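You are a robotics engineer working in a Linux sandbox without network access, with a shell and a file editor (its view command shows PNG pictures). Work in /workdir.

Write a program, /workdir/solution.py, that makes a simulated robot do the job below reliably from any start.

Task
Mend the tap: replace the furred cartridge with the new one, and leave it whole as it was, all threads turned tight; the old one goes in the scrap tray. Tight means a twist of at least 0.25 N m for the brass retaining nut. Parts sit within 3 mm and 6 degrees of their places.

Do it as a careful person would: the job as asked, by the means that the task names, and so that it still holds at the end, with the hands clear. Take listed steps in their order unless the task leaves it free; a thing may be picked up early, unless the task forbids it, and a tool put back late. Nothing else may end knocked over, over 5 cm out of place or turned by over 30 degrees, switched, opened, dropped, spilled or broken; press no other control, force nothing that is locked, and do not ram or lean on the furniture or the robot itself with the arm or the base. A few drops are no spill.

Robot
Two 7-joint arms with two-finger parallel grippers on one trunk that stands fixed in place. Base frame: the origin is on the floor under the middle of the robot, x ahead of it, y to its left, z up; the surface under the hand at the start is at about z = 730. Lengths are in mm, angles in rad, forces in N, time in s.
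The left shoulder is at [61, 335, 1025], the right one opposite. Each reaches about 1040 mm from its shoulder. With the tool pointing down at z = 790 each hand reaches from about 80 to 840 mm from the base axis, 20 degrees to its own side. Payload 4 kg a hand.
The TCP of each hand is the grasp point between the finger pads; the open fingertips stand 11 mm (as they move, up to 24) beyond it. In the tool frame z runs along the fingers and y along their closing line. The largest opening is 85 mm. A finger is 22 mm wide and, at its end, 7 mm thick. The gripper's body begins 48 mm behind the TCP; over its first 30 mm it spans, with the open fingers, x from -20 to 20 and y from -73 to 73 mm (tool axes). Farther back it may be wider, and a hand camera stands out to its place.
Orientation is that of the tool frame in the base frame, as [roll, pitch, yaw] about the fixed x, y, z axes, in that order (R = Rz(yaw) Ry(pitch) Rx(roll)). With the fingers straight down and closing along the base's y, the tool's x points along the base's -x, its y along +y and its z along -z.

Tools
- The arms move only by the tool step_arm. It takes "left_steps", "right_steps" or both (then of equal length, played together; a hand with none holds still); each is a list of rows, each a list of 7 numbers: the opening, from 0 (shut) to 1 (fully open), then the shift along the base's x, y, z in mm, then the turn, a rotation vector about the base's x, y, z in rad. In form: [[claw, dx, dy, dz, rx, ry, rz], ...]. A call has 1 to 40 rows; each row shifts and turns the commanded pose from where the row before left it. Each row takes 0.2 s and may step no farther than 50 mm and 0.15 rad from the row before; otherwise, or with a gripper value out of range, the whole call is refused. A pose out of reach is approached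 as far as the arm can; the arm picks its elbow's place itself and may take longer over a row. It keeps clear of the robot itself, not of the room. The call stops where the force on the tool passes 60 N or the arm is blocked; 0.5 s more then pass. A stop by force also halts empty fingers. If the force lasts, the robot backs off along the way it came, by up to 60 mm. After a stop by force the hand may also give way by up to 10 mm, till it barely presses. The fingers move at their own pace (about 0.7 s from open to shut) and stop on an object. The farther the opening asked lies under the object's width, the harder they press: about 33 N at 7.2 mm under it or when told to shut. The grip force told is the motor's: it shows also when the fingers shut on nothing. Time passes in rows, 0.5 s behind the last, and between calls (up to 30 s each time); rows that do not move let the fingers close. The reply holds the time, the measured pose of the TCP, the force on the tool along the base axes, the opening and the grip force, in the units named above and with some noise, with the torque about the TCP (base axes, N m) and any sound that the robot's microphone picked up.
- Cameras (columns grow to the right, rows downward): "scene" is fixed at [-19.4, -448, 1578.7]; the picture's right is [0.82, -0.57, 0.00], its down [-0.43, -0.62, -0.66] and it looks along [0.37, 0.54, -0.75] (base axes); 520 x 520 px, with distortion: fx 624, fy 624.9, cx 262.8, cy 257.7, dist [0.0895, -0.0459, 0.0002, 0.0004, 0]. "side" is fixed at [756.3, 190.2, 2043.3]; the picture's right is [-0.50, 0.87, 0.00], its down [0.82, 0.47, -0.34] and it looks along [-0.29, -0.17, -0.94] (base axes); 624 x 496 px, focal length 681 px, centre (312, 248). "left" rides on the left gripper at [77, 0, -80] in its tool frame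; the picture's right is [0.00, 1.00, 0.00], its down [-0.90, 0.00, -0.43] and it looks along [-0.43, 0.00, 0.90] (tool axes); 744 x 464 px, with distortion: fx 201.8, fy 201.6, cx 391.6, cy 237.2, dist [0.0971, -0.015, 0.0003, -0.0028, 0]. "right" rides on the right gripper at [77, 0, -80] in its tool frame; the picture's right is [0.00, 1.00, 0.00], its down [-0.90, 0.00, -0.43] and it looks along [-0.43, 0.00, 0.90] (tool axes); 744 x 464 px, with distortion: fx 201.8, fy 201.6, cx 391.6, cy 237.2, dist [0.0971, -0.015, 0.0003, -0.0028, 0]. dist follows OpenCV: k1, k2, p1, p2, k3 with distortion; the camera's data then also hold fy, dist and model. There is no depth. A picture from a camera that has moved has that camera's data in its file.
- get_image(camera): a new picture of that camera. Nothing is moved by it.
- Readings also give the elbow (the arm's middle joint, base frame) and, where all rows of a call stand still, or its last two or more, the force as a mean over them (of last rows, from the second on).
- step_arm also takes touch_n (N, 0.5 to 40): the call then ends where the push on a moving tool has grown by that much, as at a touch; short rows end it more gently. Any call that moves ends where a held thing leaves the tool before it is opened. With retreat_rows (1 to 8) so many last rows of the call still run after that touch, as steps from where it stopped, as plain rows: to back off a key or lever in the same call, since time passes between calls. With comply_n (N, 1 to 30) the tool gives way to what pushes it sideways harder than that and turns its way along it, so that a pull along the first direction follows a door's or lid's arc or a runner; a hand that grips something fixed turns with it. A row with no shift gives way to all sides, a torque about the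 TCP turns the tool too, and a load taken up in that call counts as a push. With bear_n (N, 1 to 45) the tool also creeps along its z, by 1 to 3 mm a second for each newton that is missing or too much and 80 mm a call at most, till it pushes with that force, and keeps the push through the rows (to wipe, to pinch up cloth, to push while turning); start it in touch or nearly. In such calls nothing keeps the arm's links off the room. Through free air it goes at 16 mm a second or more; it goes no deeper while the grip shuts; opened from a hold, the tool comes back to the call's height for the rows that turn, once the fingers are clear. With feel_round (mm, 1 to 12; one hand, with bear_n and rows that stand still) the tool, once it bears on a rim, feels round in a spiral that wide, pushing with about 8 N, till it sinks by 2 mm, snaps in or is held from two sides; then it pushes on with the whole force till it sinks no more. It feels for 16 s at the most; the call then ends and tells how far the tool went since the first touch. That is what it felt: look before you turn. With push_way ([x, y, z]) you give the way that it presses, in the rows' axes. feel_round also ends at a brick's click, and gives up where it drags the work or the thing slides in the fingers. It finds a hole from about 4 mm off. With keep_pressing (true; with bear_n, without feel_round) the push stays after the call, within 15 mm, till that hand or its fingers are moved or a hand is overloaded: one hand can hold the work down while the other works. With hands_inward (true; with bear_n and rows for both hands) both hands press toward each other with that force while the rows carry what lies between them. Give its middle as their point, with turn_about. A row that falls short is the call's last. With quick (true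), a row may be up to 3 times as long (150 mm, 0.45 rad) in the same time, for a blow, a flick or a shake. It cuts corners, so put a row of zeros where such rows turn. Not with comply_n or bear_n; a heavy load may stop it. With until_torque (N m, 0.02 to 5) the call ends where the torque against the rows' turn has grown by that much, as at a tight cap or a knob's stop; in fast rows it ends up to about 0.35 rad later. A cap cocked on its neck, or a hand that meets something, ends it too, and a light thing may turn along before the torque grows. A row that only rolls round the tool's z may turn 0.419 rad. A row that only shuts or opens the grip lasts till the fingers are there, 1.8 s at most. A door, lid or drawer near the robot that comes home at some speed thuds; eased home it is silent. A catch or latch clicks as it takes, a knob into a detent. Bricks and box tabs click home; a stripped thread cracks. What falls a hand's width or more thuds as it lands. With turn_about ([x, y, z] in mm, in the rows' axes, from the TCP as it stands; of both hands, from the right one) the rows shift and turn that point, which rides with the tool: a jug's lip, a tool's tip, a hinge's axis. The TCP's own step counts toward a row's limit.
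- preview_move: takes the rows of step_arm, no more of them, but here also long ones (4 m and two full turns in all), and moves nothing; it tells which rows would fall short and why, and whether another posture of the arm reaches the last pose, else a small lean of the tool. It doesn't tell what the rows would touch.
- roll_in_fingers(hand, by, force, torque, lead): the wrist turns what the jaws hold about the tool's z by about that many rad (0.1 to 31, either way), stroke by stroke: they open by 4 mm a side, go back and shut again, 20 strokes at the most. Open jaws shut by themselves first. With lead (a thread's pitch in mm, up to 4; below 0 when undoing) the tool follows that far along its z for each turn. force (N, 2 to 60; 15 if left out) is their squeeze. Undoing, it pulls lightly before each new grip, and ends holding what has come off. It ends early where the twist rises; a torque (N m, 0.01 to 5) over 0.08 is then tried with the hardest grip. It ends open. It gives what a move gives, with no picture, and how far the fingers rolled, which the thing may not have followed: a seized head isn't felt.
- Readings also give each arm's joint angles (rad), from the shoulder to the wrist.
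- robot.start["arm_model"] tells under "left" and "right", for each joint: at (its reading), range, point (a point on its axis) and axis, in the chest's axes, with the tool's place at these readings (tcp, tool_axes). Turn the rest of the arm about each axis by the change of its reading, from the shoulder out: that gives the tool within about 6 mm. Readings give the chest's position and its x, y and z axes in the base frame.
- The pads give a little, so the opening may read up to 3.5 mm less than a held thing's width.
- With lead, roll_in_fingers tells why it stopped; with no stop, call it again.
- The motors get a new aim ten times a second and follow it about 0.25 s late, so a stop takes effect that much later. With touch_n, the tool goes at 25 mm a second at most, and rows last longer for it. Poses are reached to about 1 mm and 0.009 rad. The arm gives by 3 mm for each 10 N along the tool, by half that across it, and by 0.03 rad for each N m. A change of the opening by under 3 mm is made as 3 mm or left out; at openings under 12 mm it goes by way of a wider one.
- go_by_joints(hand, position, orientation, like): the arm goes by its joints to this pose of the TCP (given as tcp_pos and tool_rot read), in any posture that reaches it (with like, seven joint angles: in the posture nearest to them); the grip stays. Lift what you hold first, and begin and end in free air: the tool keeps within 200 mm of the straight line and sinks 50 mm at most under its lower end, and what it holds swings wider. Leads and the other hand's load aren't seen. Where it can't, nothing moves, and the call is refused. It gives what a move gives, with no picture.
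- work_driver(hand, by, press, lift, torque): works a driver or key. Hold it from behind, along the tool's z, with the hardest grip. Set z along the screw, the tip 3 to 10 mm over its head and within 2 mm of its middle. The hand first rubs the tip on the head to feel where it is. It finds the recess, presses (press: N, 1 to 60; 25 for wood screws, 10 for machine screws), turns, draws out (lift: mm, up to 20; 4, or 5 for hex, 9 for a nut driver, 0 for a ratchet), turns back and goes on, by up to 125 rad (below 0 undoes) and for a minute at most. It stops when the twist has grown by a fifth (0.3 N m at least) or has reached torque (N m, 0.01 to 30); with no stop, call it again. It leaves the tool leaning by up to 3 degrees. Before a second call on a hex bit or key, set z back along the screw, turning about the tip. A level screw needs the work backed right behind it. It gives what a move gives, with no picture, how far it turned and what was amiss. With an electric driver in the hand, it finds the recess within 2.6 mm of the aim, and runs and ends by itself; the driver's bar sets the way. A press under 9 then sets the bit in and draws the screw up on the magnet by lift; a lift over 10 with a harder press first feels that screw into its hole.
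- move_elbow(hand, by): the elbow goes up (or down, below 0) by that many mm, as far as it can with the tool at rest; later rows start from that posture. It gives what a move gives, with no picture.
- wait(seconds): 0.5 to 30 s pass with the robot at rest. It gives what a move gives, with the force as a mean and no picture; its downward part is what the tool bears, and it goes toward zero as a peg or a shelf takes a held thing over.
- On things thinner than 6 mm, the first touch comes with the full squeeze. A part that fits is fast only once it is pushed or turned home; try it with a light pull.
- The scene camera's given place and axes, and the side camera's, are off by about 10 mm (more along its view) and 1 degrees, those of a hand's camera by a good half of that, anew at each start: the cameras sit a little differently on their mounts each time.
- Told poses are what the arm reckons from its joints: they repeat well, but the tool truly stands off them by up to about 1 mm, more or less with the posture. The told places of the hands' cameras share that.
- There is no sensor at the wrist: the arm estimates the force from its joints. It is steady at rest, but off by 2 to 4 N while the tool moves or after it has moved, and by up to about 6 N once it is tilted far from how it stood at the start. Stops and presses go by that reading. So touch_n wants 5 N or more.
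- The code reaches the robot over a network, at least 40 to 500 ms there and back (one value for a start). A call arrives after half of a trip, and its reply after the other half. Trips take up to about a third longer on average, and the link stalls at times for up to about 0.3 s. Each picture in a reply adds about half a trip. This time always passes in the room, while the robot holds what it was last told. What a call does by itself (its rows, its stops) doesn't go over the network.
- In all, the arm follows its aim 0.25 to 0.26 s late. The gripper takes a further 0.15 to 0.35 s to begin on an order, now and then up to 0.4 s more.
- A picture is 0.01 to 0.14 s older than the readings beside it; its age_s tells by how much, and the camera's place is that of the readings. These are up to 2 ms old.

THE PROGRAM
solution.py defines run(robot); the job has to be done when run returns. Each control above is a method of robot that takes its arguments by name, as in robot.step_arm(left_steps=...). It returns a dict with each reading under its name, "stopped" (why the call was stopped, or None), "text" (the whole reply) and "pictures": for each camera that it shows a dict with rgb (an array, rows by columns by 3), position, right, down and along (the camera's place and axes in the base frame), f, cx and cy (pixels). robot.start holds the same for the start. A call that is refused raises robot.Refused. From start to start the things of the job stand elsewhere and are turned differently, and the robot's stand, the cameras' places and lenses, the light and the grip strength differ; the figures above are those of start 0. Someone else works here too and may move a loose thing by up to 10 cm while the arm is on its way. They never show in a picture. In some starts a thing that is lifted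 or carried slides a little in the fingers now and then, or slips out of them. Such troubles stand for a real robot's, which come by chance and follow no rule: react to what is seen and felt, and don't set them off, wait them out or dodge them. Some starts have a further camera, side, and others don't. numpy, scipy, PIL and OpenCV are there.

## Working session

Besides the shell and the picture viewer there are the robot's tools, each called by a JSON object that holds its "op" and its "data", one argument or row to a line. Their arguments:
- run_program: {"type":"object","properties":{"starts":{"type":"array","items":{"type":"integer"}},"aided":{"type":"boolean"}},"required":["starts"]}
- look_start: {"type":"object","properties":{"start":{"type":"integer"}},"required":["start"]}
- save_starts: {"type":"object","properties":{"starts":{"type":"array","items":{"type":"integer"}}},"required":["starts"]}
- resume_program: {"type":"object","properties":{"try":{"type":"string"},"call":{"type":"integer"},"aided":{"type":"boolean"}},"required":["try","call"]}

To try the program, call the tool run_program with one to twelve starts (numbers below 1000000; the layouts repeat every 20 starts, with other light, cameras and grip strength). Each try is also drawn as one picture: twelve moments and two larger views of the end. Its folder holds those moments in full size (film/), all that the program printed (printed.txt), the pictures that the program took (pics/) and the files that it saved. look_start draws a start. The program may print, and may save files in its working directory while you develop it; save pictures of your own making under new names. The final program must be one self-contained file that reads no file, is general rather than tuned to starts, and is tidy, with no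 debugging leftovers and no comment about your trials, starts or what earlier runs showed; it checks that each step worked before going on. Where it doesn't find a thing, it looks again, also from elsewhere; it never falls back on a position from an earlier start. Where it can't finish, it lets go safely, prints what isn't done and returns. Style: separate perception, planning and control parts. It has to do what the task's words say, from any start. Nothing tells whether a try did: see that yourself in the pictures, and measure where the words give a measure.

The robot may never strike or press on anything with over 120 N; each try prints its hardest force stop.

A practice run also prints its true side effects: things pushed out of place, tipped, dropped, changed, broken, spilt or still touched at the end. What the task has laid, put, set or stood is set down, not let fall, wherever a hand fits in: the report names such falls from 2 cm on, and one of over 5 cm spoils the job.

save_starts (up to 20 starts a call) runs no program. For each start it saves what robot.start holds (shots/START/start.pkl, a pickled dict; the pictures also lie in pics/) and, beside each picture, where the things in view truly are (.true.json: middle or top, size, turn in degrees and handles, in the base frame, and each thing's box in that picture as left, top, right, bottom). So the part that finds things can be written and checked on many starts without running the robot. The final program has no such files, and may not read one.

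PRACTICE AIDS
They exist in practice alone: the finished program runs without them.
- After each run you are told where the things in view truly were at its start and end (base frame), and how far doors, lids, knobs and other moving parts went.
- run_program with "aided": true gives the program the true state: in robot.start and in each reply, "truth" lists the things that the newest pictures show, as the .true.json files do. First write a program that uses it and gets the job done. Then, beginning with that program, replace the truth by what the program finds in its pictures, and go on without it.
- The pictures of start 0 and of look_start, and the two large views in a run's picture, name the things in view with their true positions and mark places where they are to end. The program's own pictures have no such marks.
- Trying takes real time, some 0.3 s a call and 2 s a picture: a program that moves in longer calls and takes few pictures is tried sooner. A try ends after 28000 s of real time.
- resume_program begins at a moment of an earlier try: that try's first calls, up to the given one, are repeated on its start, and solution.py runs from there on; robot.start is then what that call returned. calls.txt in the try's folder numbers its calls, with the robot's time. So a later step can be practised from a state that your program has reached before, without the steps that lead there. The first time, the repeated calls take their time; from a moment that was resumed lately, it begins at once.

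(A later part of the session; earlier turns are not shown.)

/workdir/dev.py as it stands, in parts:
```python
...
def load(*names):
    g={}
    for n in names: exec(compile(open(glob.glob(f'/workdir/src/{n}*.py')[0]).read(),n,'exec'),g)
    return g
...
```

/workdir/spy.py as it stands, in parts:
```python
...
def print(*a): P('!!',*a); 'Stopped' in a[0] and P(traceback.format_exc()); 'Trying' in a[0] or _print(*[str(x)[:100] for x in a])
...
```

{"op": "run_program", "data": {
  "starts": [142,144,145,146,147,148,149,150,151,152,153,154],
  "aided": true
}}

```text
start 142: the program ran to its end; ended at 701 s after 415 calls; force stops 0; side effects: none; picture: runs/040_start142/film.png
truly, at the start (base frame, mm): new cartridge middle [367.0, 184.0, 769.0], turned 95.0 degrees; chrome dome cover middle [531.0, -70.0, 845.0], turned -90.0 degrees; chrome tap lever middle [500.0, -70.0, 881.0], turned -90.0 degrees; scrap tray top [505.0, -385.0, 734.0], turned -85.0 degrees; scrap tray middle [505.0, -385.0, 744.0], turned -85.0 degrees; mixer tap body middle [515.0, -70.0, 783.0], turned -90.0 degrees; spares board middle [499.0, 164.0, 734.0], turned -71.0 degrees; mixer tap leaflet middle [817.0, -117.0, 863.0], turned -78.0 degrees
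truly, at the end (base frame, mm): new cartridge middle [532.0, -70.0, 841.0], turned 93.0 degrees; red limiter ring middle [531.0, -70.0, 855.0], turned -90.0 degrees; brass retaining nut middle [531.0, -70.0, 838.0], turned -131.0 degrees; chrome dome cover middle [531.0, -70.0, 845.0], turned -91.0 degrees; chrome tap lever middle [500.0, -70.0, 881.0], turned -91.0 degrees; furred cartridge middle [505.0, -384.0, 773.0], turned -90.0 degrees; scrap tray top [505.0, -385.0, 734.0], turned -85.0 degrees; scrap tray middle [505.0, -385.0, 744.0], turned -85.0 degrees; spares board middle [499.0, 164.0, 734.0], turned -71.0 degrees; mixer tap body middle [515.0, -70.0, 783.0], turned -90.0 degrees
The tap is mended.

start 144: the program ran to its end; ended at 850 s after 373 calls; force stops 0; side effects: none; picture: runs/040_start144/film.png
truly, at the start (base frame, mm): new cartridge middle [465.0, 298.0, 769.0], turned 154.0 degrees; chrome dome cover middle [631.0, -70.0, 845.0], turned -90.0 degrees; chrome tap lever middle [600.0, -70.0, 881.0], turned -90.0 degrees; scrap tray top [513.0, -376.0, 734.0], turned -56.0 degrees; spares board middle [543.0, 157.0, 734.0], turned -80.0 degrees; mixer tap body middle [615.0, -70.0, 783.0], turned -90.0 degrees; scrap tray middle [513.0, -376.0, 744.0], turned -56.0 degrees
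truly, at the end (base frame, mm): 
Stopped: the pressure ring is not to be found. Not done: fit the pressure ring, fit the retaining nu

start 145: the program ran to its end; ended at 900 s after 537 calls; force stops 0; side effects: none; picture: runs/040_start145/film.png
truly, at the start (base frame, mm): new cartridge middle [537.0, 193.0, 747.0], turned 104.0 degrees; chrome dome cover middle [531.0, -70.0, 845.0], turned -90.0 degrees; chrome tap lever middle [500.0, -70.0, 881.0], turned -90.0 degrees; scrap tray top [531.0, -312.0, 734.0], turned -123.0 degrees; scrap tray middle [531.0, -312.0, 744.0], turned -123.0 degrees; mixer tap body middle [515.0, -70.0, 783.0], turned -90.0 degrees; spares board middle [424.0, 217.0, 734.0], turned -78.0 degrees; mixer tap leaflet middle [803.0, -50.0, 863.0], turned -98.0 degrees
truly, at the end (base frame, mm): new cartridge middle [532.0, -70.0, 841.0], turned 163.0 degrees; chrome dome cover middle [531.0, -70.0, 845.0], turned -90.0 degrees; chrome tap lever middle [500.0, -70.0, 881.0], turned -90.0 degrees; furred cartridge middle [532.0, -312.0, 773.0], turned -90.0 degrees; scrap tray top [531.0, -312.0, 734.0], turned -123.0 degrees; scrap tray middle [531.0, -312.0, 744.0], turned -123.0 degrees; spares board middle [424.0, 217.0, 734.0], turned -78.0 degrees; mixer tap body middle [516.0, -70.0, 783.0], turned -90.0 degrees
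The tap is mended.

start 146: the program ran to its end; ended at 831 s after 459 calls; force stops 0; side effects: none; picture: runs/040_start146/film.png
truly, at the start (base frame, mm): new cartridge middle [419.0, 389.0, 769.0], turned -72.0 degrees; chrome dome cover middle [431.0, -20.0, 845.0], turned -90.0 degrees; chrome tap lever middle [400.0, -20.0, 881.0], turned -90.0 degrees; scrap tray top [303.0, -336.0, 734.0], turned -86.0 degrees; spares board middle [401.0, 287.0, 734.0], turned -105.0 degrees; mixer tap body middle [415.0, -20.0, 783.0], turned -90.0 degrees; mixer tap leaflet middle [719.0, -120.0, 863.0], turned -82.0 degrees; scrap tray middle [303.0, -336.0, 744.0], turned -86.0 degrees
truly, at the end (base frame, mm): new cartridge middle [431.0, -21.0, 841.0], turned -69.0 degrees; chrome dome cover middle [431.0, -21.0, 845.0], turned -90.0 degrees; chrome tap lever middle [399.0, -20.0, 881.0], turned -91.0 degrees; furred cartridge middle [303.0, -335.0, 773.0], turned 150.0 degrees; scrap tray top [303.0, -336.0, 734.0], turned -86.0 degrees; spares board middle [401.0, 287.0, 734.0], turned -105.0 degrees; scrap tray middle [303.0, -336.0, 744.0], turned -86.0 degrees; mixer tap leaflet middle [719.0, -120.0, 863.0], turned -82.0 degrees
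The tap is mended.

start 147: the program ran to its end; ended at 786 s after 431 calls; force stops 0; side effects: none; picture: runs/040_start147/film.png
truly, at the start (base frame, mm): new cartridge middle [374.0, 402.0, 777.0], turned -66.0 degrees; chrome dome cover middle [481.0, 80.0, 845.0], turned -90.0 degrees; chrome tap lever middle [450.0, 80.0, 881.0], turned -90.0 degrees; scrap tray top [388.0, -233.0, 734.0], turned -97.0 degrees; mixer tap body middle [465.0, 80.0, 783.0], turned -90.0 degrees; scrap tray middle [388.0, -233.0, 744.0], turned -97.0 degrees; spares board middle [405.0, 396.0, 734.0], turned -100.0 degrees
truly, at the end (base frame, mm): new cartridge middle [482.0, 80.0, 841.0], turned -60.0 degrees; chrome dome cover middle [481.0, 80.0, 845.0], turned -90.0 degrees; chrome tap lever middle [450.0, 81.0, 881.0], turned -90.0 degrees; furred cartridge middle [388.0, -233.0, 773.0], turned -90.0 degrees; scrap tray top [388.0, -233.0, 734.0], turned -97.0 degrees; spares board middle [405.0, 396.0, 734.0], turned -100.0 degrees; scrap tray middle [388.0, -233.0, 744.0], turned -97.0 degrees; mixer tap body middle [465.0, 81.0, 783.0], turned -90.0 degrees; mixer tap leaflet middle [781.0, 146.0, 863.0], turned -100.0 degrees
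The tap is mended.

start 148: the program ran to its end; ended at 838 s after 437 calls; force stops 0; side effects: none; picture: runs/040_start148/film.png
truly, at the start (base frame, mm): new cartridge middle [576.0, 320.0, 769.0], turned -19.0 degrees; chrome dome cover middle [531.0, 80.0, 845.0], turned -90.0 degrees; chrome tap lever middle [500.0, 80.0, 881.0], turned -90.0 degrees; scrap tray top [465.0, -201.0, 734.0], turned -54.0 degrees; spares board middle [455.0, 322.0, 734.0], turned -63.0 degrees; mixer tap body middle [515.0, 80.0, 783.0], turned -90.0 degrees; scrap tray middle [465.0, -201.0, 744.0], turned -54.0 degrees; mixer tap leaflet middle [792.0, 38.0, 863.0], turned -99.0 degrees
truly, at the end (base frame, mm): new cartridge middle [532.0, 80.0, 841.0], turned -19.0 degrees; red limiter ring middle [531.0, 80.0, 855.0], turned -90.0 degrees; brass retaining nut middle [531.0, 80.0, 838.0], turned -74.0 degrees; chrome dome cover middle [531.0, 80.0, 845.0], turned -90.0 degrees; chrome tap lever middle [500.0, 81.0, 881.0], turned -91.0 degrees; furred cartridge middle [467.0, -202.0, 773.0], turned -90.0 degrees; scrap tray top [465.0, -201.0, 734.0], turned -54.0 degrees; spares board middle [455.0, 322.0, 734.0], turned -63.0 degrees; scrap tray middle [465.0, -201.0, 744.0], turned -54.0 degrees; mixer tap body middle [516.0, 80.0, 783.0], turned -90.0 degrees
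The tap is mended.

start 149: the program ran to its end; ended at 741 s after 452 calls; force stops 0; side effects: none; picture: runs/040_start149/film.png
truly, at the start (base frame, mm): new cartridge middle [373.0, 126.0, 769.0], turned -105.0 degrees; chrome dome cover middle [531.0, -120.0, 845.0], turned -90.0 degrees; chrome tap lever middle [500.0, -120.0, 881.0], turned -90.0 degrees; scrap tray top [549.0, -430.0, 734.0], turned -100.0 degrees; mixer tap leaflet middle [778.0, -19.0, 863.0], turned -93.0 degrees; mixer tap body middle [515.0, -120.0, 783.0], turned -90.0 degrees; spares board middle [513.0, 153.0, 734.0], turned -68.0 degrees; scrap tray middle [549.0, -430.0, 744.0], turned -100.0 degrees
truly, at the end (base frame, mm): new cartridge middle [530.0, -121.0, 841.0], turned -115.0 degrees; red limiter ring middle [530.0, -122.0, 855.0], turned -89.0 degrees; chrome dome cover middle [530.0, -121.0, 845.0], turned -91.0 degrees; chrome tap lever middle [499.0, -115.0, 881.0], turned -101.0 degrees; furred cartridge middle [549.0, -430.0, 773.0], turned -89.0 degrees; scrap tray top [549.0, -430.0, 734.0], turned -100.0 degrees; scrap tray middle [549.0, -430.0, 744.0], turned -100.0 degrees; mixer tap body middle [515.0, -118.0, 783.0], turned -100.0 degrees; spares board middle [513.0, 153.0, 734.0], turned -68.0 degrees
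The tap is mended.

start 150: the program ran to its end; ended at 764 s after 434 calls; force stops 0; side effects: none; picture: runs/040_start150/film.png
truly, at the start (base frame, mm): new cartridge middle [417.0, 271.0, 777.0], turned 142.0 degrees; chrome dome cover middle [581.0, -20.0, 845.0], turned -90.0 degrees; chrome tap lever middle [550.0, -20.0, 881.0], turned -90.0 degrees; scrap tray top [609.0, -295.0, 734.0], turned -89.0 degrees; spares board middle [478.0, 246.0, 734.0], turned -69.0 degrees; mixer tap body middle [565.0, -20.0, 783.0], turned -90.0 degrees; scrap tray middle [609.0, -295.0, 744.0], turned -89.0 degrees
truly, at the end (base frame, mm): new cartridge middle [582.0, -19.0, 841.0], turned 142.0 degrees; red limiter ring middle [581.0, -19.0, 855.0], turned -90.0 degrees; chrome dome cover middle [581.0, -20.0, 845.0], turned -91.0 degrees; chrome tap lever middle [550.0, -19.0, 881.0], turned -91.0 degrees; furred cartridge middle [610.0, -295.0, 773.0], turned -90.0 degrees; scrap tray top [609.0, -295.0, 734.0], turned -89.0 degrees; spares board middle [478.0, 246.0, 734.0], turned -69.0 degrees; scrap tray middle [609.0, -295.0, 744.0], turned -89.0 degrees
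The tap is mended.

start 151: the program ran to its end; ended at 852 s after 448 calls; force stops 0; side effects: none; picture: runs/040_start151/film.png
truly, at the start (base frame, mm): new cartridge middle [309.0, 318.0, 769.0], turned -158.0 degrees; chrome dome cover middle [481.0, -20.0, 845.0], turned -90.0 degrees; chrome tap lever middle [450.0, -20.0, 881.0], turned -90.0 degrees; scrap tray top [337.0, -271.0, 734.0], turned -76.0 degrees; mixer tap leaflet middle [734.0, -118.0, 863.0], turned -83.0 degrees; mixer tap body middle [465.0, -20.0, 783.0], turned -90.0 degrees; scrap tray middle [337.0, -271.0, 744.0], turned -76.0 degrees; spares board middle [509.0, 208.0, 734.0], turned -91.0 degrees
truly, at the end (base frame, mm): new cartridge middle [482.0, -20.0, 841.0], turned -158.0 degrees; red limiter ring middle [481.0, -20.0, 855.0], turned -90.0 degrees; brass retaining nut middle [481.0, -20.0, 838.0], turned -137.0 degrees; chrome dome cover middle [481.0, -20.0, 845.0], turned -90.0 degrees; chrome tap lever middle [450.0, -20.0, 881.0], turned -90.0 degrees; furred cartridge middle [337.0, -272.0, 773.0], turned -90.0 degrees; scrap tray top [337.0, -271.0, 734.0], turned -76.0 degrees; spares board middle [509.0, 208.0, 734.0], turned -91.0 degrees; scrap tray middle [337.0, -271.0, 744.0], turned -76.0 degrees; mixer tap leaflet middle [734.0, -118.0, 863.0], turned -83.0 degrees
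The tap is mended.

start 152: the program ran to its end; ended at 730 s after 437 calls; force stops 0; side effects: none; picture: runs/040_start152/film.png
truly, at the start (base frame, mm): new cartridge middle [667.0, 298.0, 769.0], turned 144.0 degrees; chrome dome cover middle [631.0, 30.0, 845.0], turned -90.0 degrees; chrome tap lever middle [600.0, 30.0, 881.0], turned -90.0 degrees; scrap tray top [542.0, -301.0, 734.0], turned -91.0 degrees; scrap tray middle [542.0, -301.0, 744.0], turned -91.0 degrees; spares board middle [479.0, 292.0, 734.0], turned -87.0 degrees; mixer tap body middle [615.0, 30.0, 783.0], turned -90.0 degrees
truly, at the end (base frame, mm): new cartridge middle [632.0, 31.0, 841.0], turned 144.0 degrees; chrome dome cover middle [631.0, 30.0, 845.0], turned -90.0 degrees; chrome tap lever middle [600.0, 30.0, 881.0], turned -90.0 degrees; furred cartridge middle [547.0, -301.0, 773.0], turned -90.0 degrees; scrap tray top [542.0, -301.0, 734.0], turned -91.0 degrees; spares board middle [479.0, 292.0, 734.0], turned -87.0 degrees; scrap tray middle [542.0, -301.0, 744.0], turned -91.0 degrees
The tap is mended.

start 153: the program ran to its end; ended at 154 s after 97 calls; force stops 0; side effects: none; picture: runs/040_start153/film.png
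truly, at the start (base frame, mm): new cartridge middle [534.0, 270.0, 769.0], turned 174.0 degrees; chrome dome cover middle [481.0, -120.0, 845.0], turned -90.0 degrees; chrome tap lever middle [450.0, -120.0, 881.0], turned -90.0 degrees; scrap tray top [439.0, -395.0, 734.0], turned -100.0 degrees; spares board middle [410.0, 215.0, 734.0], turned -57.0 degrees; scrap tray middle [439.0, -395.0, 744.0], turned -100.0 degrees; mixer tap body middle [465.0, -120.0, 783.0], turned -90.0 degrees; mixer tap leaflet middle [775.0, -188.0, 863.0], turned -99.0 degrees
truly, at the end (base frame, mm): new cartridge middle [534.0, 270.0, 769.0], turned 174.0 degrees; chrome dome cover middle [481.0, -120.0, 845.0], turned -90.0 degrees; chrome tap lever middle [460.0, 18.0, 743.0], turned -90.0 degrees; furred cartridge middle [481.0, -120.0, 841.0], turned -90.0 degrees; scrap tray top [439.0, -395.0, 734.0], turned -100.0 degrees; mixer tap body middle [465.0, -120.0, 783.0], turned -90.0 degrees; spares board middle [410.0, 215.0, 734.0], turned -57.0 degrees; mixer tap leaflet middle [775.0, -188.0, 863.0], turned -99.0 degrees; scrap tray middle [439.0, -395.0, 744.0], turned -100.0 degrees
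Stopped: the dome cover could not be brought to its place. Not done: take off the dome cover, take o

start 154: the program ran to its end; ended at 872 s after 458 calls; force stops 0; side effects: none; picture: runs/040_start154/film.png
truly, at the start (base frame, mm): new cartridge middle [381.0, 110.0, 777.0], turned -8.0 degrees; chrome dome cover middle [481.0, -120.0, 845.0], turned -90.0 degrees; chrome tap lever middle [450.0, -120.0, 881.0], turned -90.0 degrees; scrap tray top [501.0, -426.0, 734.0], turned -83.0 degrees; scrap tray middle [501.0, -426.0, 744.0], turned -83.0 degrees; spares board middle [400.0, 140.0, 734.0], turned -116.0 degrees; mixer tap body middle [465.0, -120.0, 783.0], turned -90.0 degrees; mixer tap leaflet middle [763.0, -134.0, 863.0], turned -93.0 degrees
truly, at the end (base frame, mm): new cartridge middle [481.0, -120.0, 841.0], turned -10.0 degrees; black pressure ring middle [329.0, -121.0, 734.0], turned -94.0 degrees; red limiter ring middle [412.0, -259.0, 734.0], turned -90.0 degrees; brass retaining nut middle [313.0, -48.0, 742.0], turned -112.0 degrees; chrome dome cover middle [505.0, 45.0, 752.0], turned -89.0 degrees; chrome tap lever middle [526.0, -259.0, 743.0], turned -87.0 degrees; furred cartridge middle [501.0, -425.0, 773.0], turned -89.0 degrees; scrap tray top [501.0, -426.0, 734.0], turned -83.0 degrees; scrap tray middle [501.0, -426.0, 744.0], turned -83.0 degrees; mixer tap body middle [465.0, -120.0, 783.0], turned -89.0 degrees; spares board middle [400.0, 140.0, 734.0], turned -116.0 degrees; mixer tap leaflet middle [763.0, -134.0, 863.0], turned -93.0 degrees
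Stopped: the pressure ring could not be brought to its place. Not done: fit the pressure ring, fit t
```

```bash
cd /workdir && for s in 142 144 145 146 147 148 149 150 151 152 153 154; do echo "== $s"; grep '^!!' runs/040_start$s/out.txt | cut -c1-130 | uniq -c | head -8; done; grep -n -m1 -B14 -A12 '^!!' runs/040_start153/out.txt | cut -c1-200
```

```text
== 142
      1 !! The tap is mended.
== 144
      1 !! Trying again: the fingers shut to 0.0 mm on the pressure ring
      1 !! Trying again: the right hand did not arrive (stopped in row 4 (right hand): the held thing left the tool; the commanded pose is
      1 !! Stopped: the pressure ring is not to be found. Not done: fit the pressure ring, fit the retaining nut, fit the limiter ring, fi
== 145
      1 !! Trying again: the new cartridge is not in the fingers as it was
      1 !! Trying again: the fingers shut to 0.0 mm on the pressure ring
      1 !! Trying again: the pressure ring does not sit in its place
      1 !! The tap is mended.
== 146
      1 !! Trying again: the right hand did not arrive (stopped in row 6 (right hand): the held thing left the tool; the commanded pose is
      1 !! The tap is mended.
== 147
      1 !! Trying again: the left hand did not arrive (stopped in row 8 (left hand): the held thing left the tool; the commanded pose is n
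      1 !! The tap is mended.
== 148
      1 !! The tap is mended.
== 149
      1 !! The tap is mended.
== 150
      1 !! The tap is mended.
== 151
      1 !! The tap is mended.
== 152
      1 !! Trying again: the fingers shut to 0.0 mm on the limiter ring
      1 !! The tap is mended.
== 153
     12 !! Trying again: the right hand does not get clear (None)
      1 !! Stopped: the dome cover could not be brought to its place. Not done: take off the dome cover, take off the limiter ring, take o
== 154
      1 !! Trying again: the fingers shut to 0.0 mm on the pressure ring
     11 !! Trying again: the pressure ring is not between the fingers as it should be
      1 !! Stopped: the pressure ring could not be brought to its place. Not done: fit the pressure ring, fit the retaining nut, fit the l
43-  #36 t92 advance/take r [472.9, -120.0, 922.1] F [-0.9, -1.3, 0.1] Tz 0.19 op 38.0   
44-  #37 t94 advance/take/release_tap l [435.8, 47.3, 950.2] F [-0.8, -2.1, 0.2] Tz 0.13 op 0.0   
45-  #38 t98 advance/take/release_tap/send_home l [479.6, 333.9, 1079.9] F [0.1, -1.8, 2.2] Tz 0.25 op 0.0   
46-  #39 t99 advance/take/release_tap/send_home l [480.1, 334.4, 1080.0] F [0.0, -1.6, 2.1] Tz 0.14 op 0.0   
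47-  #40 t102 advance/set_down/travel r [483.0, 18.0, 787.7] F [0.8, -2.0, -1.1] Tz 0.26 op 38.0   
48-  #41 pic7 advance/set_down/look/picture
49-* held lever m0.46(e0.46 w0.42 c0.74 s0.80) -> m0.46(e0.46 w0.42 c0.74 s0.80) moved [0.  0.  1.3] 0.0deg err [ 0.1 -0.   0.9] tilt 0/0
50-  #42 t104 advance/set_down r [482.9, 18.2, 780.9] F [-0.2, -1.8, 0.5] Tz 0.4 op 38.0   
51-  #43 t106 advance/set_down r [483.2, 18.1, 756.8] F [1.6, -0.5, 0.1] Tz 0.11 op 38.0 d): the force on the tool changed by as mu  
52-  #44 t107 advance/set_down/open_hand r [483.2, 18.1, 756.9] F [1.8, -0.5, 0.4] Tz 0.1 op 58.5   
53-  #45 t109 advance/set_down/open_hand r [481.7, 18.0, 811.0] F [0.0, -1.1, 1.0] Tz 0.06 op 58.5   
54-  #46 pic8 advance/look/picture
55-* follow lever True m0.54(e0.58 w0.42 c0.83 s1.00) err [ 0.7 -0.  -0. ] tilt 0/0 0s
56-  #47 t110 advance/send_home r [481.9, 17.5, 830.7] F [0.4, -1.2, 1.0] Tz 0.27 op 58.5   REACH
57:!! Trying again: the right hand does not get clear (None)
58-  #48 t111 let_go r [482.0, 17.5, 830.7] F [0.4, -1.1, 1.0] Tz 0.26 op 74.5   
59-  #49 t112 let_go r [482.0, 17.5, 830.7] F [0.2, -1.2, 1.0] Tz 0.27 op 74.5   REACH
60-  #50 t113 let_go/send_home r [482.0, 17.5, 830.7] F [0.3, -1.2, 1.0] Tz 0.27 op 74.5   REACH
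61-  #51 t114 advance/send_home r [482.0, 17.5, 830.7] F [0.4, -1.3, 1.4] Tz 0.28 op 74.5   REACH
62-!! Trying again: the right hand does not get clear (None)
63-  #52 t115 let_go r [482.0, 17.6, 830.7] F [0.5, -1.3, 1.1] Tz 0.28 op 85.1   
64-  #53 t116 let_go r [482.0, 17.5, 830.7] F [0.6, -1.2, 1.0] Tz 0.26 op 85.1   REACH
65-  #54 t117 let_go/send_home r [482.0, 17.5, 830.7] F [0.6, -1.3, 1.1] Tz 0.28 op 85.1   REACH
66-  #55 t118 advance/send_home r [482.0, 17.5, 830.7] F [0.4, -1.1, 1.1] Tz 0.27 op 85.1   REACH
67-!! Trying again: the right hand does not get clear (None)
68-  #56 t118 let_go r [482.0, 17.5, 830.7] F [0.5, -1.0, 1.2] Tz 0.25 op 85.1   
69-  #57 t119 let_go r [482.0, 17.5, 830.7] F [0.4, -1.0, 1.3] Tz 0.25 op 85.1   REACH
```

```bash
cd /workdir && grep -n -m1 -B14 -A30 '^!!' runs/040_start154/out.txt | cut -c1-200; grep '^\* plan' runs/040_start154/out.txt | cut -c1-140 | head -24
```

```text
266-* seated new cartridge True m0.42(e0.42 w0.34 c0.72 s0.71) [0.  0.  0.8] [802.0, 881.0]
267-  #228 t431 advance/approach/choose/send_home l [479.8, 335.9, 1079.5] F [0.2, -1.7, 0.1] Tz -0.1 op 42.4   
268-  #229 t432 advance/approach/choose/send_home l [479.8, 335.6, 1079.3] F [0.1, -1.7, 0.1] Tz -0.1 op 42.4   
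269-* plan pressure ring right [ 342. -190.  755.] [ 0.  0. -0.] -> [ 483. -120.  839.] 0 True   0.2s
270-  #231 t438 advance/approach/travel r [342.3, -189.2, 809.5] F [2.1, -0.4, 0.7] Tz 0.16 op 54.4   
271-  #232 pic35 advance/approach/look/picture
272-* follow pressure ring True m0.60(e0.60 w0.56 c0.78 s1.00) err [-1.   0.2 -0.2] tilt 0/0 0s
273-* plan pressure ring right [ 342. -190.  755.] [ 0.  0. -0.] -> [ 483. -120.  839.] 0 True   0.1s
274-  #234 t439 advance/take r [342.5, -189.6, 804.9] F [1.7, 0.3, 0.9] Tz 0.18 op 54.4   
275-  #235 t442 advance/take r [342.2, -189.3, 762.7] F [1.0, -0.1, 1.6] Tz -0.02 op 54.4   
276-  #236 t443 advance/take r [342.4, -189.3, 755.3] F [0.4, 0.3, 1.2] Tz 0.0 op 54.4   
277-  #237 t444 advance/take r [342.5, -189.3, 755.5] F [0.1, 0.0, 1.6] Tz 0.01 op 54.4   
278-  #238 t445 advance/take r [342.8, -190.3, 754.8] F [0.4, 0.9, -0.3] Tz 0.04 op 54.4   
279-  #239 t447 advance/take r [342.7, -190.2, 754.5] F [0.4, 0.9, -0.4] Tz 0.04 op 0.0   
280:!! Trying again: the fingers shut to 0.0 mm on the pressure ring
281-  #240 t448 let_go r [342.7, -190.2, 754.5] F [0.6, 1.1, -0.2] Tz 0.05 op 14.7   
282-  #241 t450 let_go r [342.5, -190.2, 809.6] F [1.1, 0.6, -1.4] Tz -0.02 op 14.7   
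283-  #242 t455 let_go/send_home r [479.3, -333.8, 1080.7] F [-0.2, 1.0, -0.5] Tz -0.19 op 14.7   
284-  #243 t456 let_go/send_home r [480.4, -335.3, 1079.6] F [-0.1, 0.8, 0.0] Tz -0.18 op 14.7   
285-  #244 t460 advance/find/look_at/travel r [341.3, -189.0, 979.4] F [0.4, 0.2, 1.4] Tz -0.2 op 85.3   
286-  #245 pic36 advance/find/look_at/look/picture
287-* search pressure ring ['m0.52(e0.52 w0.49 c0.70 s1.00) [ 327. -121.  734.]'] err [-1.8  0.1 -0.2] tilt 0/0 3s
288-  #246 t466 advance/find/look_at/travel r [327.0, -155.3, 843.8] F [0.8, 0.1, -0.2] Tz 0.01 op 85.3   
289-  #247 pic37 advance/find/look_at/look/picture
290-  #248 t469 advance/find/look_at/travel r [327.3, -85.6, 843.8] F [1.0, -0.2, -1.1] Tz -0.1 op 85.3   
291-  #249 pic38 advance/find/look_at/look/picture
292-* search pressure ring ['m0.60(e0.60 w0.57 c0.81 s1.00) [ 328. -121.  734.]'] err [-1.5  0.2 -0.2] tilt 0/0 3s
293-* examine pressure ring True m0.57(e0.57 w0.55 c0.78 s1.00) err [-1.5  0.2 -0.2] tilt 0/0
294-* plan pressure ring right [ 328. -121.  755.] [ 0.  0. -0.] -> [ 483. -120.  839.] 0 True   0.1s
295-  #251 t476 advance/approach/travel r [327.6, -120.6, 809.5] F [0.8, -0.1, 1.0] Tz -0.04 op 55.2   
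296-  #252 pic39 advance/approach/look/picture
297-* follow pressure ring True m0.60(e0.60 w0.60 c0.76 s0.87) err [-1.2  0.2 -0.2] tilt 0/0 0s
298-* plan pressure ring right [ 328. -121.  755.] [ 0.  0. -0.] -> [ 483. -120.  839.] 0 True   0.1s
299-  #254 t477 advance/take r [327.6, -120.8, 805.1] F [1.4, 0.3, 1.2] Tz 0.02 op 55.2   
300-  #255 t480 advance/take r [327.6, -120.9, 763.0] F [2.1, 0.0, 0.9] Tz -0.09 op 55.2   
301-  #256 t481 advance/take r [327.3, -120.6, 754.9] F [1.8, 0.3, 0.8] Tz -0.12 op 55.2   
302-  #257 t482 advance/take r [327.3, -120.7, 755.1] F [1.8, 0.2, 0.9] Tz -0.1 op 55.2   
303-  #258 t484 advance/take r [327.3, -120.5, 754.8] F [2.3, 0.2, 0.7] Tz -0.12 op 34.9   
304-  #259 pic40 advance/take/look/picture
305-* gripped pressure ring True m0.00(e0.00 w0.00 c0.00 s0.00) err [-1.2 -0.8 -0.2] tilt 0/0 moved [0. 0. 0.]
306-!! Trying again: the pressure ring is not between the fingers as it should be
307-  #260 t486 let_go r [327.3, -120.5, 754.8] F [2.2, 0.2, 0.6] Tz -0.11 op 49.6   
308-  #261 t487 let_go r [327.8, -121.1, 810.2] F [1.0, -0.1, -2.0] Tz -0.14 op 49.6   
309-  #262 t492 let_go/send_home r [480.4, -335.7, 1079.5] F [1.0, 1.9, -1.4] Tz -0.09 op 49.6   
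310-  #263 t494 let_go/send_home r [480.0, -334.9, 1080.0] F [2.1, 1.2, -0.4] Tz -0.08 op 49.6   
* plan lever right [ 474. -121.  895.] [-0.   -0.   -0.66] -> [ 560. -258.  730.] 0 True   0.1s
* plan lever right [ 471. -120.  895.] [ 0.01  0.   -0.66] -> [ 557. -258.  730.] 0 True   0.1s
* plan dome cover right [ 474. -120.  850.] [-0.    0.   -0.66] -> [504.  45. 730.] 0 True   0.1s
* plan dome cover right [ 474. -120.  850.] [-0.    0.   -0.66] -> [504.  45. 730.] 0 True   0.1s
* plan limiter ring right [ 481. -120.  876.] [ 0.  0. -0.] -> [ 411. -258.  730.] 0 True   0.1s
* plan limiter ring right [ 480. -120.  876.] [ 0.  0. -0.] -> [ 411. -258.  730.] 0 True   0.1s
* plan retaining nut right [ 480. -120.  851.] [ 0.  0. -0.] -> [312. -48. 730.] 0 True   0.1s
* plan retaining nut right [ 480. -120.  851.] [ 0.  0. -0.] -> [312. -48. 730.] 0 True   0.1s
* plan pressure ring right [ 480. -120.  864.] [ 0.  0. -0.] -> [ 342. -189.  730.] 0 True   0.1s
* plan pressure ring right [ 480. -120.  864.] [ 0.  0. -0.] -> [ 342. -189.  730.] 0 True   0.1s
* plan furred cartridge right [ 480. -120.  867.] [ 0.  0. -0.] -> [ 500. -424.  734.] 0 True   0.2s
* plan furred cartridge right [ 480. -120.  867.] [ 0.  0. -0.] -> [ 500. -424.  734.] 0 True   0.1s
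* plan new cartridge left [381. 109. 801.] [ 0.  0. -0.] -> [ 480. -120.  802.] 0 True   0.3s
* plan new cartridge left [381. 110. 801.] [ 0.  0. -0.] -> [ 480. -120.  802.] 0 True   0.1s
* plan pressure ring right [ 342. -190.  755.] [ 0.  0. -0.] -> [ 483. -120.  839.] 0 True   0.2s
* plan pressure ring right [ 342. -190.  755.] [ 0.  0. -0.] -> [ 483. -120.  839.] 0 True   0.1s
* plan pressure ring right [ 328. -121.  755.] [ 0.  0. -0.] -> [ 483. -120.  839.] 0 True   0.1s
* plan pressure ring right [ 328. -121.  755.] [ 0.  0. -0.] -> [ 483. -120.  839.] 0 True   0.1s
* plan pressure ring right [ 327. -120.  755.] [ 0.  0. -0.] -> [ 483. -120.  839.] 0 True   0.1s
* plan pressure ring right [ 328. -120.  755.] [ 0.  0. -0.] -> [ 483. -120.  839.] 0 True   0.1s
* plan pressure ring right [ 327. -120.  755.] [ 0.  0. -0.] -> [ 483. -120.  839.] 0 True   0.1s
* plan pressure ring right [ 328. -121.  755.] [ 0.  0. -0.] -> [ 483. -120.  839.] 0 True   0.1s
* plan pressure ring right [ 327. -120.  755.] [ 0.  0. -0.] -> [ 483. -120.  839.] 0 True   0.1s
* plan pressure ring right [ 328. -121.  755.] [ 0.  0. -0.] -> [ 483. -120.  839.] 0 True   0.1s
```

```bash
cd /workdir && cat src/p3*; python - <<'E'
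import pickle,numpy as np
L=pickle.load(open('runs/040_start153/log.pkl','rb'))
for i,(tag,r) in enumerate(L[:52]):
    if 'right_joint angles' in r and (i in(19,20,21,22) or i>33):
        print(i,str(tag)[:40],np.round(r['right_joint angles'],2),np.round(r['right_tcp_pos']),np.round(r['right_tool_rot'],2),np.round(r['right_elbow']))
m=L[0][1]['arm_model']['right']
print([np.round(j['range'],2) for j in m['joints']] if 'joints' in m else m)
E
```

```text
# ======================================================================================================================
# Perception: fitting bodies to pictures
# ======================================================================================================================

def shifts(reach, axes=np.eye(3)[:2]):
    """Freedoms of a fit: shifts along these axes, by default the level ones."""
    return [np.r_[axis * reach, 0, 0, 0] for axis in axes]


def turns(reach, axes=(UP,)):
    """Freedoms of a fit: turns about these axes, by default the upright one."""
    return [np.r_[0, 0, 0, axis * reach] for axis in axes]


class Sighting:
    """The points on a body's edges and faces that a view should show, in the body's own frame."""

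    def __init__(self, body, view, cover):
        edges, ways, dots, colours = body.marks(view.eye)
        points = np.r_[edges, dots]
        facing = ~body.hides(points, np.broadcast_to(view.eye, points.shape))
        seen = facing.copy()
        seen[facing] = view.shows(points[facing], cover)
        on_edge, on_face = np.split(seen, [len(edges)])
        self.view, self.share = view, seen.sum() / min(facing.sum(), 500)
        self.edges, self.ways = body.pose.inward(edges[on_edge]), ways[on_edge] @ body.pose.rot
        self.faces = {colour: body.pose.inward(dots[on_face & (colours == colour)]) for colour in set(colours[on_face])}

    def agreement(self, body, changes, step):
        """How well the picture shows the body after each small change (shift, turn about its middle).

        Gives three pairs of a sum and its weight: for the edges, for the edges that run in the direction
        least borne out, and for the faces' colours.
        """
        view, middle, sums = self.view, body.middle(), np.zeros((3, 2, len(changes)))
        blur = 0.7 * 2 ** max(0, round(np.log2(step * view.focal[0] / np.linalg.norm(view.eye - middle))))
        rots, centres = turn(changes[:, 3:]).transpose(0, 2, 1), middle + changes[:, None, :3]

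        def sample(kind, points):
            return view.sample(view.layer(kind, blur), (body.pose.outward(points) - middle) @ rots + centres)

        if len(self.edges):
            run = view.project(body.pose.outward(self.edges + self.ways)) - view.project(body.pose.outward(self.edges))
            weights, angles = np.minimum(np.linalg.norm(run, axis=1), 1), 2 * np.arctan2(run[:, 1], run[:, 0])
            doubled = np.c_[np.cos(angles), np.sin(angles)]
            found = -np.sum(sample("edges", self.edges) * doubled, -1) * weights
            for row, values in enumerate((found, weights)):
                sums[0, row] = values.sum(-1)
                sums[1, row] = values.sum(-1) - np.linalg.norm(values @ doubled, axis=-1)
        for colour, dots in self.faces.items():
            sums[2, 0] += sample(colour, dots).sum(1)
            sums[2, 1] += len(dots)
        return sums


@dataclass
class Match:
    """A body as fitted to pictures: how its edges, its worst edges and its colours agree, and how much shows."""
    body: Body
    edges: float
    worst: float
    colours: float
    share: float

    @property
    def merit(self):
        return min(self.edges, 1.3 * self.worst) * min(self.colours / 0.4, 1) * min(self.share / 0.6, 1)


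def best_first(matches):
    return sorted(matches, key=lambda match: -match.merit)


def fit(body, views, cover, freedoms, finest=0.1):
    """Search from coarse to fine for the pose near the body's own that the pictures bear out best.

    Each freedom is the largest change that is tried at first, either way; `finest` is the last step in mm.
    """
    freedoms = np.array(freedoms)
    count = 3 if len(freedoms) < 4 else 2
    grid = np.array(list(itertools.product(np.arange(-count, count + 1) / count, repeat=len(freedoms))))
    sighted_at = np.inf
    while True:
        if np.abs(body.skin() - sighted_at).max() > 2:
            sighted_at, sightings = body.skin(), [Sighting(body, view, cover) for view in views]
        changes, step = grid @ freedoms, np.linalg.norm(freedoms[:, :3], axis=1).max() / count
        sums = sum(sighting.agreement(body, changes, step) for sighting in sightings)
        edges, worst, colours = sums[:, 0] / (sums[:, 1] + [[10], [10], [3]])
        best = np.argmax(edges + 0.3 * colours - 1e-4 * np.sum(grid ** 2, 1))
        rot, middle = turn(changes[best, 3:]), body.middle()
        body = body.at(Pose(middle + changes[best, :3] - rot @ middle, rot) @ body.pose)
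        if step < finest:
            return Match(body, edges[best], worst[best], colours[best], max(sighting.share for sighting in sightings))
        freedoms = freedoms / 2
19 advance/approach/steady [ 0.    0.26  0.03  1.44 -0.01  1.44  0.03] [ 480. -336. 1081.] [-3.14  0.    0.  ] [ 168. -335. 1431.]
20 advance/approach/steady [ 0.    0.26  0.03  1.44 -0.01  1.44  0.03] [ 480. -336. 1081.] [-3.14  0.    0.  ] [ 168. -335. 1431.]
21 advance/approach/steady [ 0.    0.26  0.03  1.44 -0.01  1.44  0.03] [ 480. -336. 1081.] [-3.14 -0.    0.  ] [ 168. -335. 1431.]
22 advance/approach/travel [ 0.98  0.25  0.28  2.19  1.06  0.4  -1.67] [ 473. -121.  950.] [ 3.14 -0.66 -0.  ] [ 122. -247. 1433.]
34 advance/take [ 1.05  0.32  0.37  2.24  1.31  0.32 -1.93] [ 473. -120.  922.] [ 3.13 -0.66  0.02] [ 131. -217. 1424.]
35 advance/take/release_tap [ 1.05  0.32  0.37  2.24  1.31  0.32 -1.93] [ 473. -120.  921.] [ 3.13 -0.66  0.02] [ 132. -216. 1424.]
36 advance/take/release_tap/send_home [ 1.05  0.32  0.37  2.24  1.31  0.32 -1.93] [ 473. -120.  921.] [ 3.13 -0.66  0.02] [ 132. -217. 1424.]
37 advance/take/release_tap/send_home [ 1.05  0.32  0.37  2.24  1.31  0.32 -1.93] [ 473. -120.  921.] [ 3.13 -0.66  0.02] [ 132. -216. 1424.]
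38 advance/set_down/travel [ 1.31  0.83  0.48  1.97  1.41  0.21 -2.38] [483.  18. 788.] [ 3.13 -0.66  0.02] [ 147.  -30. 1306.]
40 advance/set_down [ 1.32  0.85  0.49  1.97  1.41  0.2  -2.41] [483.  18. 781.] [ 3.13 -0.66  0.01] [ 146.  -23. 1300.]
41 advance/set_down [ 1.55  1.05  0.87  1.98  1.49 -0.14 -2.64] [483.  18. 757.] [ 3.13 -0.66  0.02] [  77.   38. 1228.]
42 advance/set_down/open_hand [ 1.54  1.05  0.87  1.98  1.49 -0.14 -2.64] [483.  18. 757.] [ 3.13 -0.66  0.02] [  77.   38. 1229.]
43 advance/set_down/open_hand [ 1.66  1.03  1.1   1.98  1.85 -0.32 -2.97] [482.  18. 811.] [ 3.13 -0.66  0.02] [  36.   33. 1237.]
45 advance/send_home [ 1.69  1.02  1.17  1.98  1.92 -0.38 -3.02] [482.  18. 831.] [ 3.13 -0.66  0.01] [  26.   29. 1241.]
46 let_go [ 1.69  1.02  1.17  1.97  1.92 -0.38 -3.02] [482.  18. 831.] [ 3.13 -0.66  0.01] [  25.   29. 1241.]
47 let_go [ 1.69  1.02  1.17  1.97  1.92 -0.38 -3.02] [482.  18. 831.] [ 3.13 -0.66  0.01] [  25.   29. 1241.]
48 let_go/send_home [ 1.69  1.02  1.17  1.97  1.92 -0.38 -3.02] [482.  18. 831.] [ 3.13 -0.66  0.01] [  25.   29. 1241.]
49 advance/send_home [ 1.69  1.02  1.17  1.97  1.92 -0.38 -3.02] [482.  18. 831.] [ 3.13 -0.66  0.01] [  25.   29. 1241.]
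50 let_go [ 1.69  1.02  1.17  1.97  1.92 -0.38 -3.02] [482.  18. 831.] [ 3.13 -0.66  0.01] [  25.   29. 1241.]
51 let_go [ 1.69  1.02  1.17  1.97  1.92 -0.38 -3.02] [482.  18. 831.] [ 3.13 -0.66  0.01] [  25.   29. 1241.]
{'at': [0.75555, 0.45972, 1.28002, 1.44496, -0.44052, 1.55526, -2.64138], 'range': [[-3.05433, 3.05433], [-2.19911, 2.19911], [-3.05433, 3.05433], [0.03491, 2.53073], [-3.05433, 3.05433], [-2.04204, 2.04204], [-3.05433, 3.05433]], 'point': [[60.0, -330.0, -128.4], [63.7, -333.9, 0.0], [136.0, -274.5, 188.5], [206.7, -205.5, 374.4], [392.4, -300.2, 368.8], [485.4, -350.8, 367.3], [485.9, -350.6, 199.9]], 'axis': [[0.0, 0.0, 1.0], [-0.6856, 0.7279, 0.0], [-0.323, -0.3042, -0.8962], [0.4284, 0.7973, -0.4251], [-0.8777, 0.479, 0.0137], [0.479, 0.8778, 0.0013], [-0.0023, -0.0003, 1.0]], 'slides': [False, False, False, False, False, False, False], 'tcp': [486.2, -350.5, 57.8], 'tool_axes': [[-1.0, -0.0006, -0.0023], [-0.0006, 1.0, 0.0003], [0.0023, 0.0003, -1.0]]}
```

```bash
cd /workdir && grep -n '^!!\|^\* \|left the tool' runs/040_start144/out.txt | sed -n '/new cartridge True/,$p' | tail -75 | cut -c1-170 | awk 'NR<=40'
```

```text
222:* follow new cartridge True m0.52(e0.52 w0.42 c0.65 s1.00) err [-0.4 -0.1  0.5] tilt 0/0 0s
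223:* plan new cartridge left [465. 298. 795.] [ 0.  0. -0.] -> [597.  48. 730.] 0 False   30.9s
231:* gripped new cartridge True m0.46(e0.46 w0.48 c0.60 s0.88) err [-0.5  0.2 -0.5] tilt 0/0 moved [-0.1  0.4  0. ]
235:* held new cartridge m0.48(e0.48 w0.48 c0.70 s0.89) -> m0.48(e0.48 w0.48 c0.70 s0.89) moved [ 0.   0.  -0.2] 0.0deg err [-0.6 -0.4 -0.1] tilt 0/0
241:* follow new cartridge True m0.50(e0.50 w0.43 c0.65 s1.00) err [-0.6 -0.6  0.5] tilt 0/0 0s
244:* plan new cartridge right [597.  48. 795.] [ 0.  0. -0.] -> [632. -69. 802.] 0 True   0.3s
247:* follow new cartridge True m0.47(e0.47 w0.38 c0.62 s1.00) err [-0.4  0.   0.5] tilt 0/0 0s
248:* plan new cartridge right [598.  49. 795.] [ 0.  0. -0.] -> [632. -69. 802.] 0 True   0.1s
255:* gripped new cartridge True m0.45(e0.45 w0.48 c0.56 s0.86) err [ 0.3 -0.  -0.5] tilt 0/0 moved [-0.2 -0.1  0. ]
259:* held new cartridge m0.40(e0.40 w0.38 c0.66 s0.87) -> m0.40(e0.40 w0.38 c0.66 s0.87) moved [0.  0.  0.3] 0.0deg err [-0.4  0.6  0.6] tilt 0/0
260:* follow tap True m0.36(e0.36 w0.39 c0.64 s1.74) err [ 0.5  0.2 -0.5] tilt 0/0 0s
277:* follow tap True m0.47(e0.47 w0.45 c0.74 s2.37) err [ 1.2  0.7 -0.5] tilt 0/0 0s
278:* seated new cartridge True m0.44(e0.44 w0.35 c0.71 s0.71) [0.  0.  0.4] [802.0, 881.0]
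279:* plan pressure ring right [463. -62. 755.] [ 0.  0. -0.] -> [632. -69. 839.] 0 True   0.1s
282:* follow pressure ring True m0.57(e0.57 w0.56 c0.75 s1.00) err [ 0.3  0.3 -0.2] tilt 0/0 0s
283:* plan pressure ring right [463. -63. 755.] [ 0.  0. -0.] -> [632. -69. 839.] 0 True   0.1s
290:!! Trying again: the fingers shut to 0.0 mm on the pressure ring
297:* search pressure ring ['m0.27(e0.27 w0.23 c0.58 s0.90) [520. -57. 734.]'] err [-0.7  2.7 -0.2] tilt 0/0 2s
302:* search pressure ring ['m0.32(e0.32 w0.32 c0.52 s0.81) [522. -58. 734.]'] err [ 0.9  2.2 -0.2] tilt 0/0 2s
303:* examine pressure ring True m0.33(e0.33 w0.35 c0.64 s0.77) err [ 0.9  2.2 -0.2] tilt 0/0
304:* plan pressure ring right [514. -53. 757.] [-0.52 -0.33 -0.57] -> [462. -63. 730.] 0 False   0.2s
307:* follow pressure ring True m0.43(e0.43 w0.45 c0.72 s0.78) err [-0.4  1.2 -0.2] tilt 0/0 0s
308:* plan pressure ring right [513. -54. 757.] [-0.52 -0.33 -0.57] -> [462. -63. 730.] 0 False   0.2s
314:* gripped pressure ring True m0.33(e0.33 w0.30 c0.82 s0.81) err [-0.2 -0.1 -0.2] tilt 0/1 moved [ 1.1 -0.3  0. ]
316:  #268 t569 advance/set_down/travel r [511.5, -54.6, 859.7] F [0.3, -0.3, 1.7] Tz -0.14 op 0.0 ): the held thing left the tool; the comma  
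317:!! Trying again: the right hand did not arrive (stopped in row 4 (right hand): the held thing left the tool; the commanded pose is now the measured one)
325:* search pressure ring ['m0.23(e0.23 w0.24 c0.58 s0.65) [ 519. -360.  738.]'] err [ -16.2 -284.7    3.8] tilt 0/179 2s
330:* search pressure ring ['m0.12(e0.16 w0.12 c0.56 s0.49) [ 518. -372.  738.]'] err [ -16.5 -296.8    3.8] tilt 0/179 4s
331:* examine pressure ring False m0.00(e0.12 w0.03 c0.26 s0.14) 
336:* search pressure ring ['m0.31(e0.31 w0.33 c0.56 s0.92) [535. -73. 734.]'] err [ 0.   1.6 -0.2] tilt 0/179 3s
343:* search pressure ring ['m0.13(e0.15 w0.15 c0.41 s0.54) [564. -13. 747.]'] err [28.8 62.  12.9] tilt 90/179 2s
344:* examine pressure ring False m0.11(e0.13 w0.09 c0.42 s0.83) 
349:* search pressure ring ['m0.16(e0.16 w0.12 c0.48 s0.71) [582. -58. 765.]'] err [46.5 17.5 31.4] tilt 90/179 4s
350:* examine pressure ring False m0.13(e0.19 w0.14 c0.35 s0.49) 
353:* search pressure ring ['m0.39(e0.39 w0.34 c0.74 s1.00) [535. -73. 734.]'] err [ 0.1  1.6 -0.2] tilt 0/179 3s
358:* search pressure ring ['m0.14(e0.16 w0.15 c0.46 s0.54) [564. -13. 747.]'] err [29.  62.4 12.9] tilt 90/179 2s
359:* examine pressure ring False m0.14(e0.14 w0.13 c0.66 s0.97) 
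364:* search pressure ring ['m0.17(e0.17 w0.20 c0.41 s0.89) [ 649. -110.  765.]'] err [114.4 -34.9  31.4] tilt 90/179 3s
365:* examine pressure ring False m0.04(e0.16 w0.14 c0.38 s0.18) 
370:* search pressure ring ['m0.11(e0.15 w0.10 c0.58 s0.49) [ 518. -372.  738.]'] err [ -16.6 -296.6    3.8] tilt 0/179 5s
```

```bash
cd /workdir && python - <<'E'
import pickle,numpy as np
L=pickle.load(open('runs/040_start149/log.pkl','rb'))
prev=None
for i,(tag,r) in enumerate(L):
    for t in r.get('truth') or []:
        if t['name']=='mixer tap body' and 'centre' in t:
            y=[v for k,v in t.items() if 'turn' in k or 'yaw' in k]
            if y!=prev: print(i,tag,y,t['centre'])
            prev=y
E
grep -n 'screw' runs/040_start149/out.txt | grep -v unscrew | tail -22 | cut -c1-150
```

```text
0 start [-90.0] [515.0, -120.0, 783.0]
119 advance/take/unscrew [-89.0] [515.0, -120.0, 783.0]
125 advance/take/unscrew [-90.0] [515.0, -120.0, 783.0]
290 advance/mount/screw [-89.0] [515.0, -120.0, 783.0]
302 advance/mount/screw/tighten [-90.0] [515.0, -120.0, 783.0]
304 advance/mount/screw/tighten [-91.0] [515.0, -120.0, 783.0]
305 advance/mount/screw/tighten [-92.0] [515.0, -120.0, 783.0]
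306 advance/mount/screw/tighten [-93.0] [515.0, -120.0, 783.0]
307 advance/mount/screw/tighten [-94.0] [515.0, -119.0, 783.0]
308 advance/mount/screw/tighten [-95.0] [514.0, -119.0, 783.0]
310 advance/mount/screw/tighten [-96.0] [514.0, -119.0, 783.0]
311 advance/mount/screw/tighten [-97.0] [515.0, -118.0, 783.0]
312 advance/mount/screw/tighten [-98.0] [515.0, -118.0, 783.0]
313 advance/mount/screw/tighten [-99.0] [515.0, -118.0, 783.0]
314 advance/mount/screw/tighten [-100.0] [515.0, -118.0, 783.0]
361:  #314 t551 advance/mount/screw r [530.2, -119.9, 851.0] F [2.7, -0.1, -1.4] Tz 0.07 op 49.8   
362:  #315 t554 advance/mount/screw r [530.9, -120.0, 849.9] F [-0.4, 4.3, -1.4] Tz -0.22 op 49.8 ): the torque grew by the amount asked; th  
363:  #316 t555 advance/mount/screw/tighten/regrip r [531.0, -120.0, 849.9] F [0.4, 2.2, -3.2] Tz 0.14 op 69.9   
364:  #317 t556 advance/mount/screw/tighten/regrip r [530.9, -119.9, 849.9] F [-0.2, 1.8, -3.1] Tz 0.16 op 69.9   
365:  #318 t557 advance/mount/screw/tighten/regrip r [529.9, -120.3, 850.0] F [0.9, 1.6, -1.9] Tz 0.14 op 69.9   
366:  #319 t559 advance/mount/screw/tighten/regrip r [530.2, -120.3, 850.1] F [1.9, 1.7, -1.6] Tz 0.89 op 49.0   
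367:  #320 t560 advance/mount/screw/tighten r [530.2, -120.4, 850.0] F [0.7, 3.3, -2.0] Tz 0.8 op 49.0   
368:  #321 t561 advance/mount/screw/tighten r [530.0, -120.6, 850.0] F [0.1, 2.7, -2.7] Tz 0.42 op 49.0   
369:  #322 t562 advance/mount/screw/tighten r [529.9, -120.8, 849.9] F [-2.4, 1.5, -0.3] Tz 0.3 op 49.0   
370:  #323 t562 advance/mount/screw/tighten r [529.9, -120.8, 849.7] F [-2.5, 0.9, -0.8] Tz 1.13 op 49.0   
371:  #324 t563 advance/mount/screw/tighten r [530.1, -120.7, 849.6] F [-1.7, -1.4, -1.6] Tz 0.19 op 49.0   
372:  #325 t564 advance/mount/screw/tighten r [529.9, -120.6, 849.5] F [1.6, -1.2, -1.8] Tz 0.82 op 49.0   
373:  #326 t565 advance/mount/screw/tighten r [529.6, -120.4, 849.5] F [0.2, -1.2, -1.3] Tz 1.1 op 49.0   
374:  #327 t566 advance/mount/screw/tighten r [529.8, -120.3, 849.5] F [0.7, -1.7, -1.8] Tz 1.09 op 49.8   
375:  #328 t568 advance/mount/screw/tighten r [529.7, -120.2, 849.6] F [-2.4, 2.0, -2.8] Tz 0.45 op 49.8   
376:  #329 t568 advance/mount/screw/tighten r [530.1, -120.3, 849.6] F [-0.2, 1.5, -5.0] Tz 0.66 op 49.8   
377:  #330 t569 advance/mount/screw/tighten r [530.5, -120.8, 849.7] F [0.4, 1.3, -5.9] Tz 0.73 op 49.8   
378:  #331 t570 advance/mount/screw/tighten r [530.3, -121.0, 849.8] F [1.6, 1.7, -6.2] Tz 0.79 op 49.8   
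379:  #332 t571 advance/mount/screw/tighten r [530.5, -121.0, 849.9] F [1.7, 0.9, -3.7] Tz 0.94 op 49.8   
380:  #333 t572 advance/mount/screw/tighten r [530.8, -121.0, 849.9] F [2.3, 2.6, -2.3] Tz 0.95 op 50.2   
381:  #334 t573 advance/mount/screw/tighten r [530.8, -121.0, 849.9] F [2.6, 2.7, -2.3] Tz 0.92 op 50.2   
382:  #335 t575 advance/mount/screw/tighten r [530.0, -119.8, 849.8] F [1.1, 2.5, -1.4] Tz 0.02 op 69.9   
```

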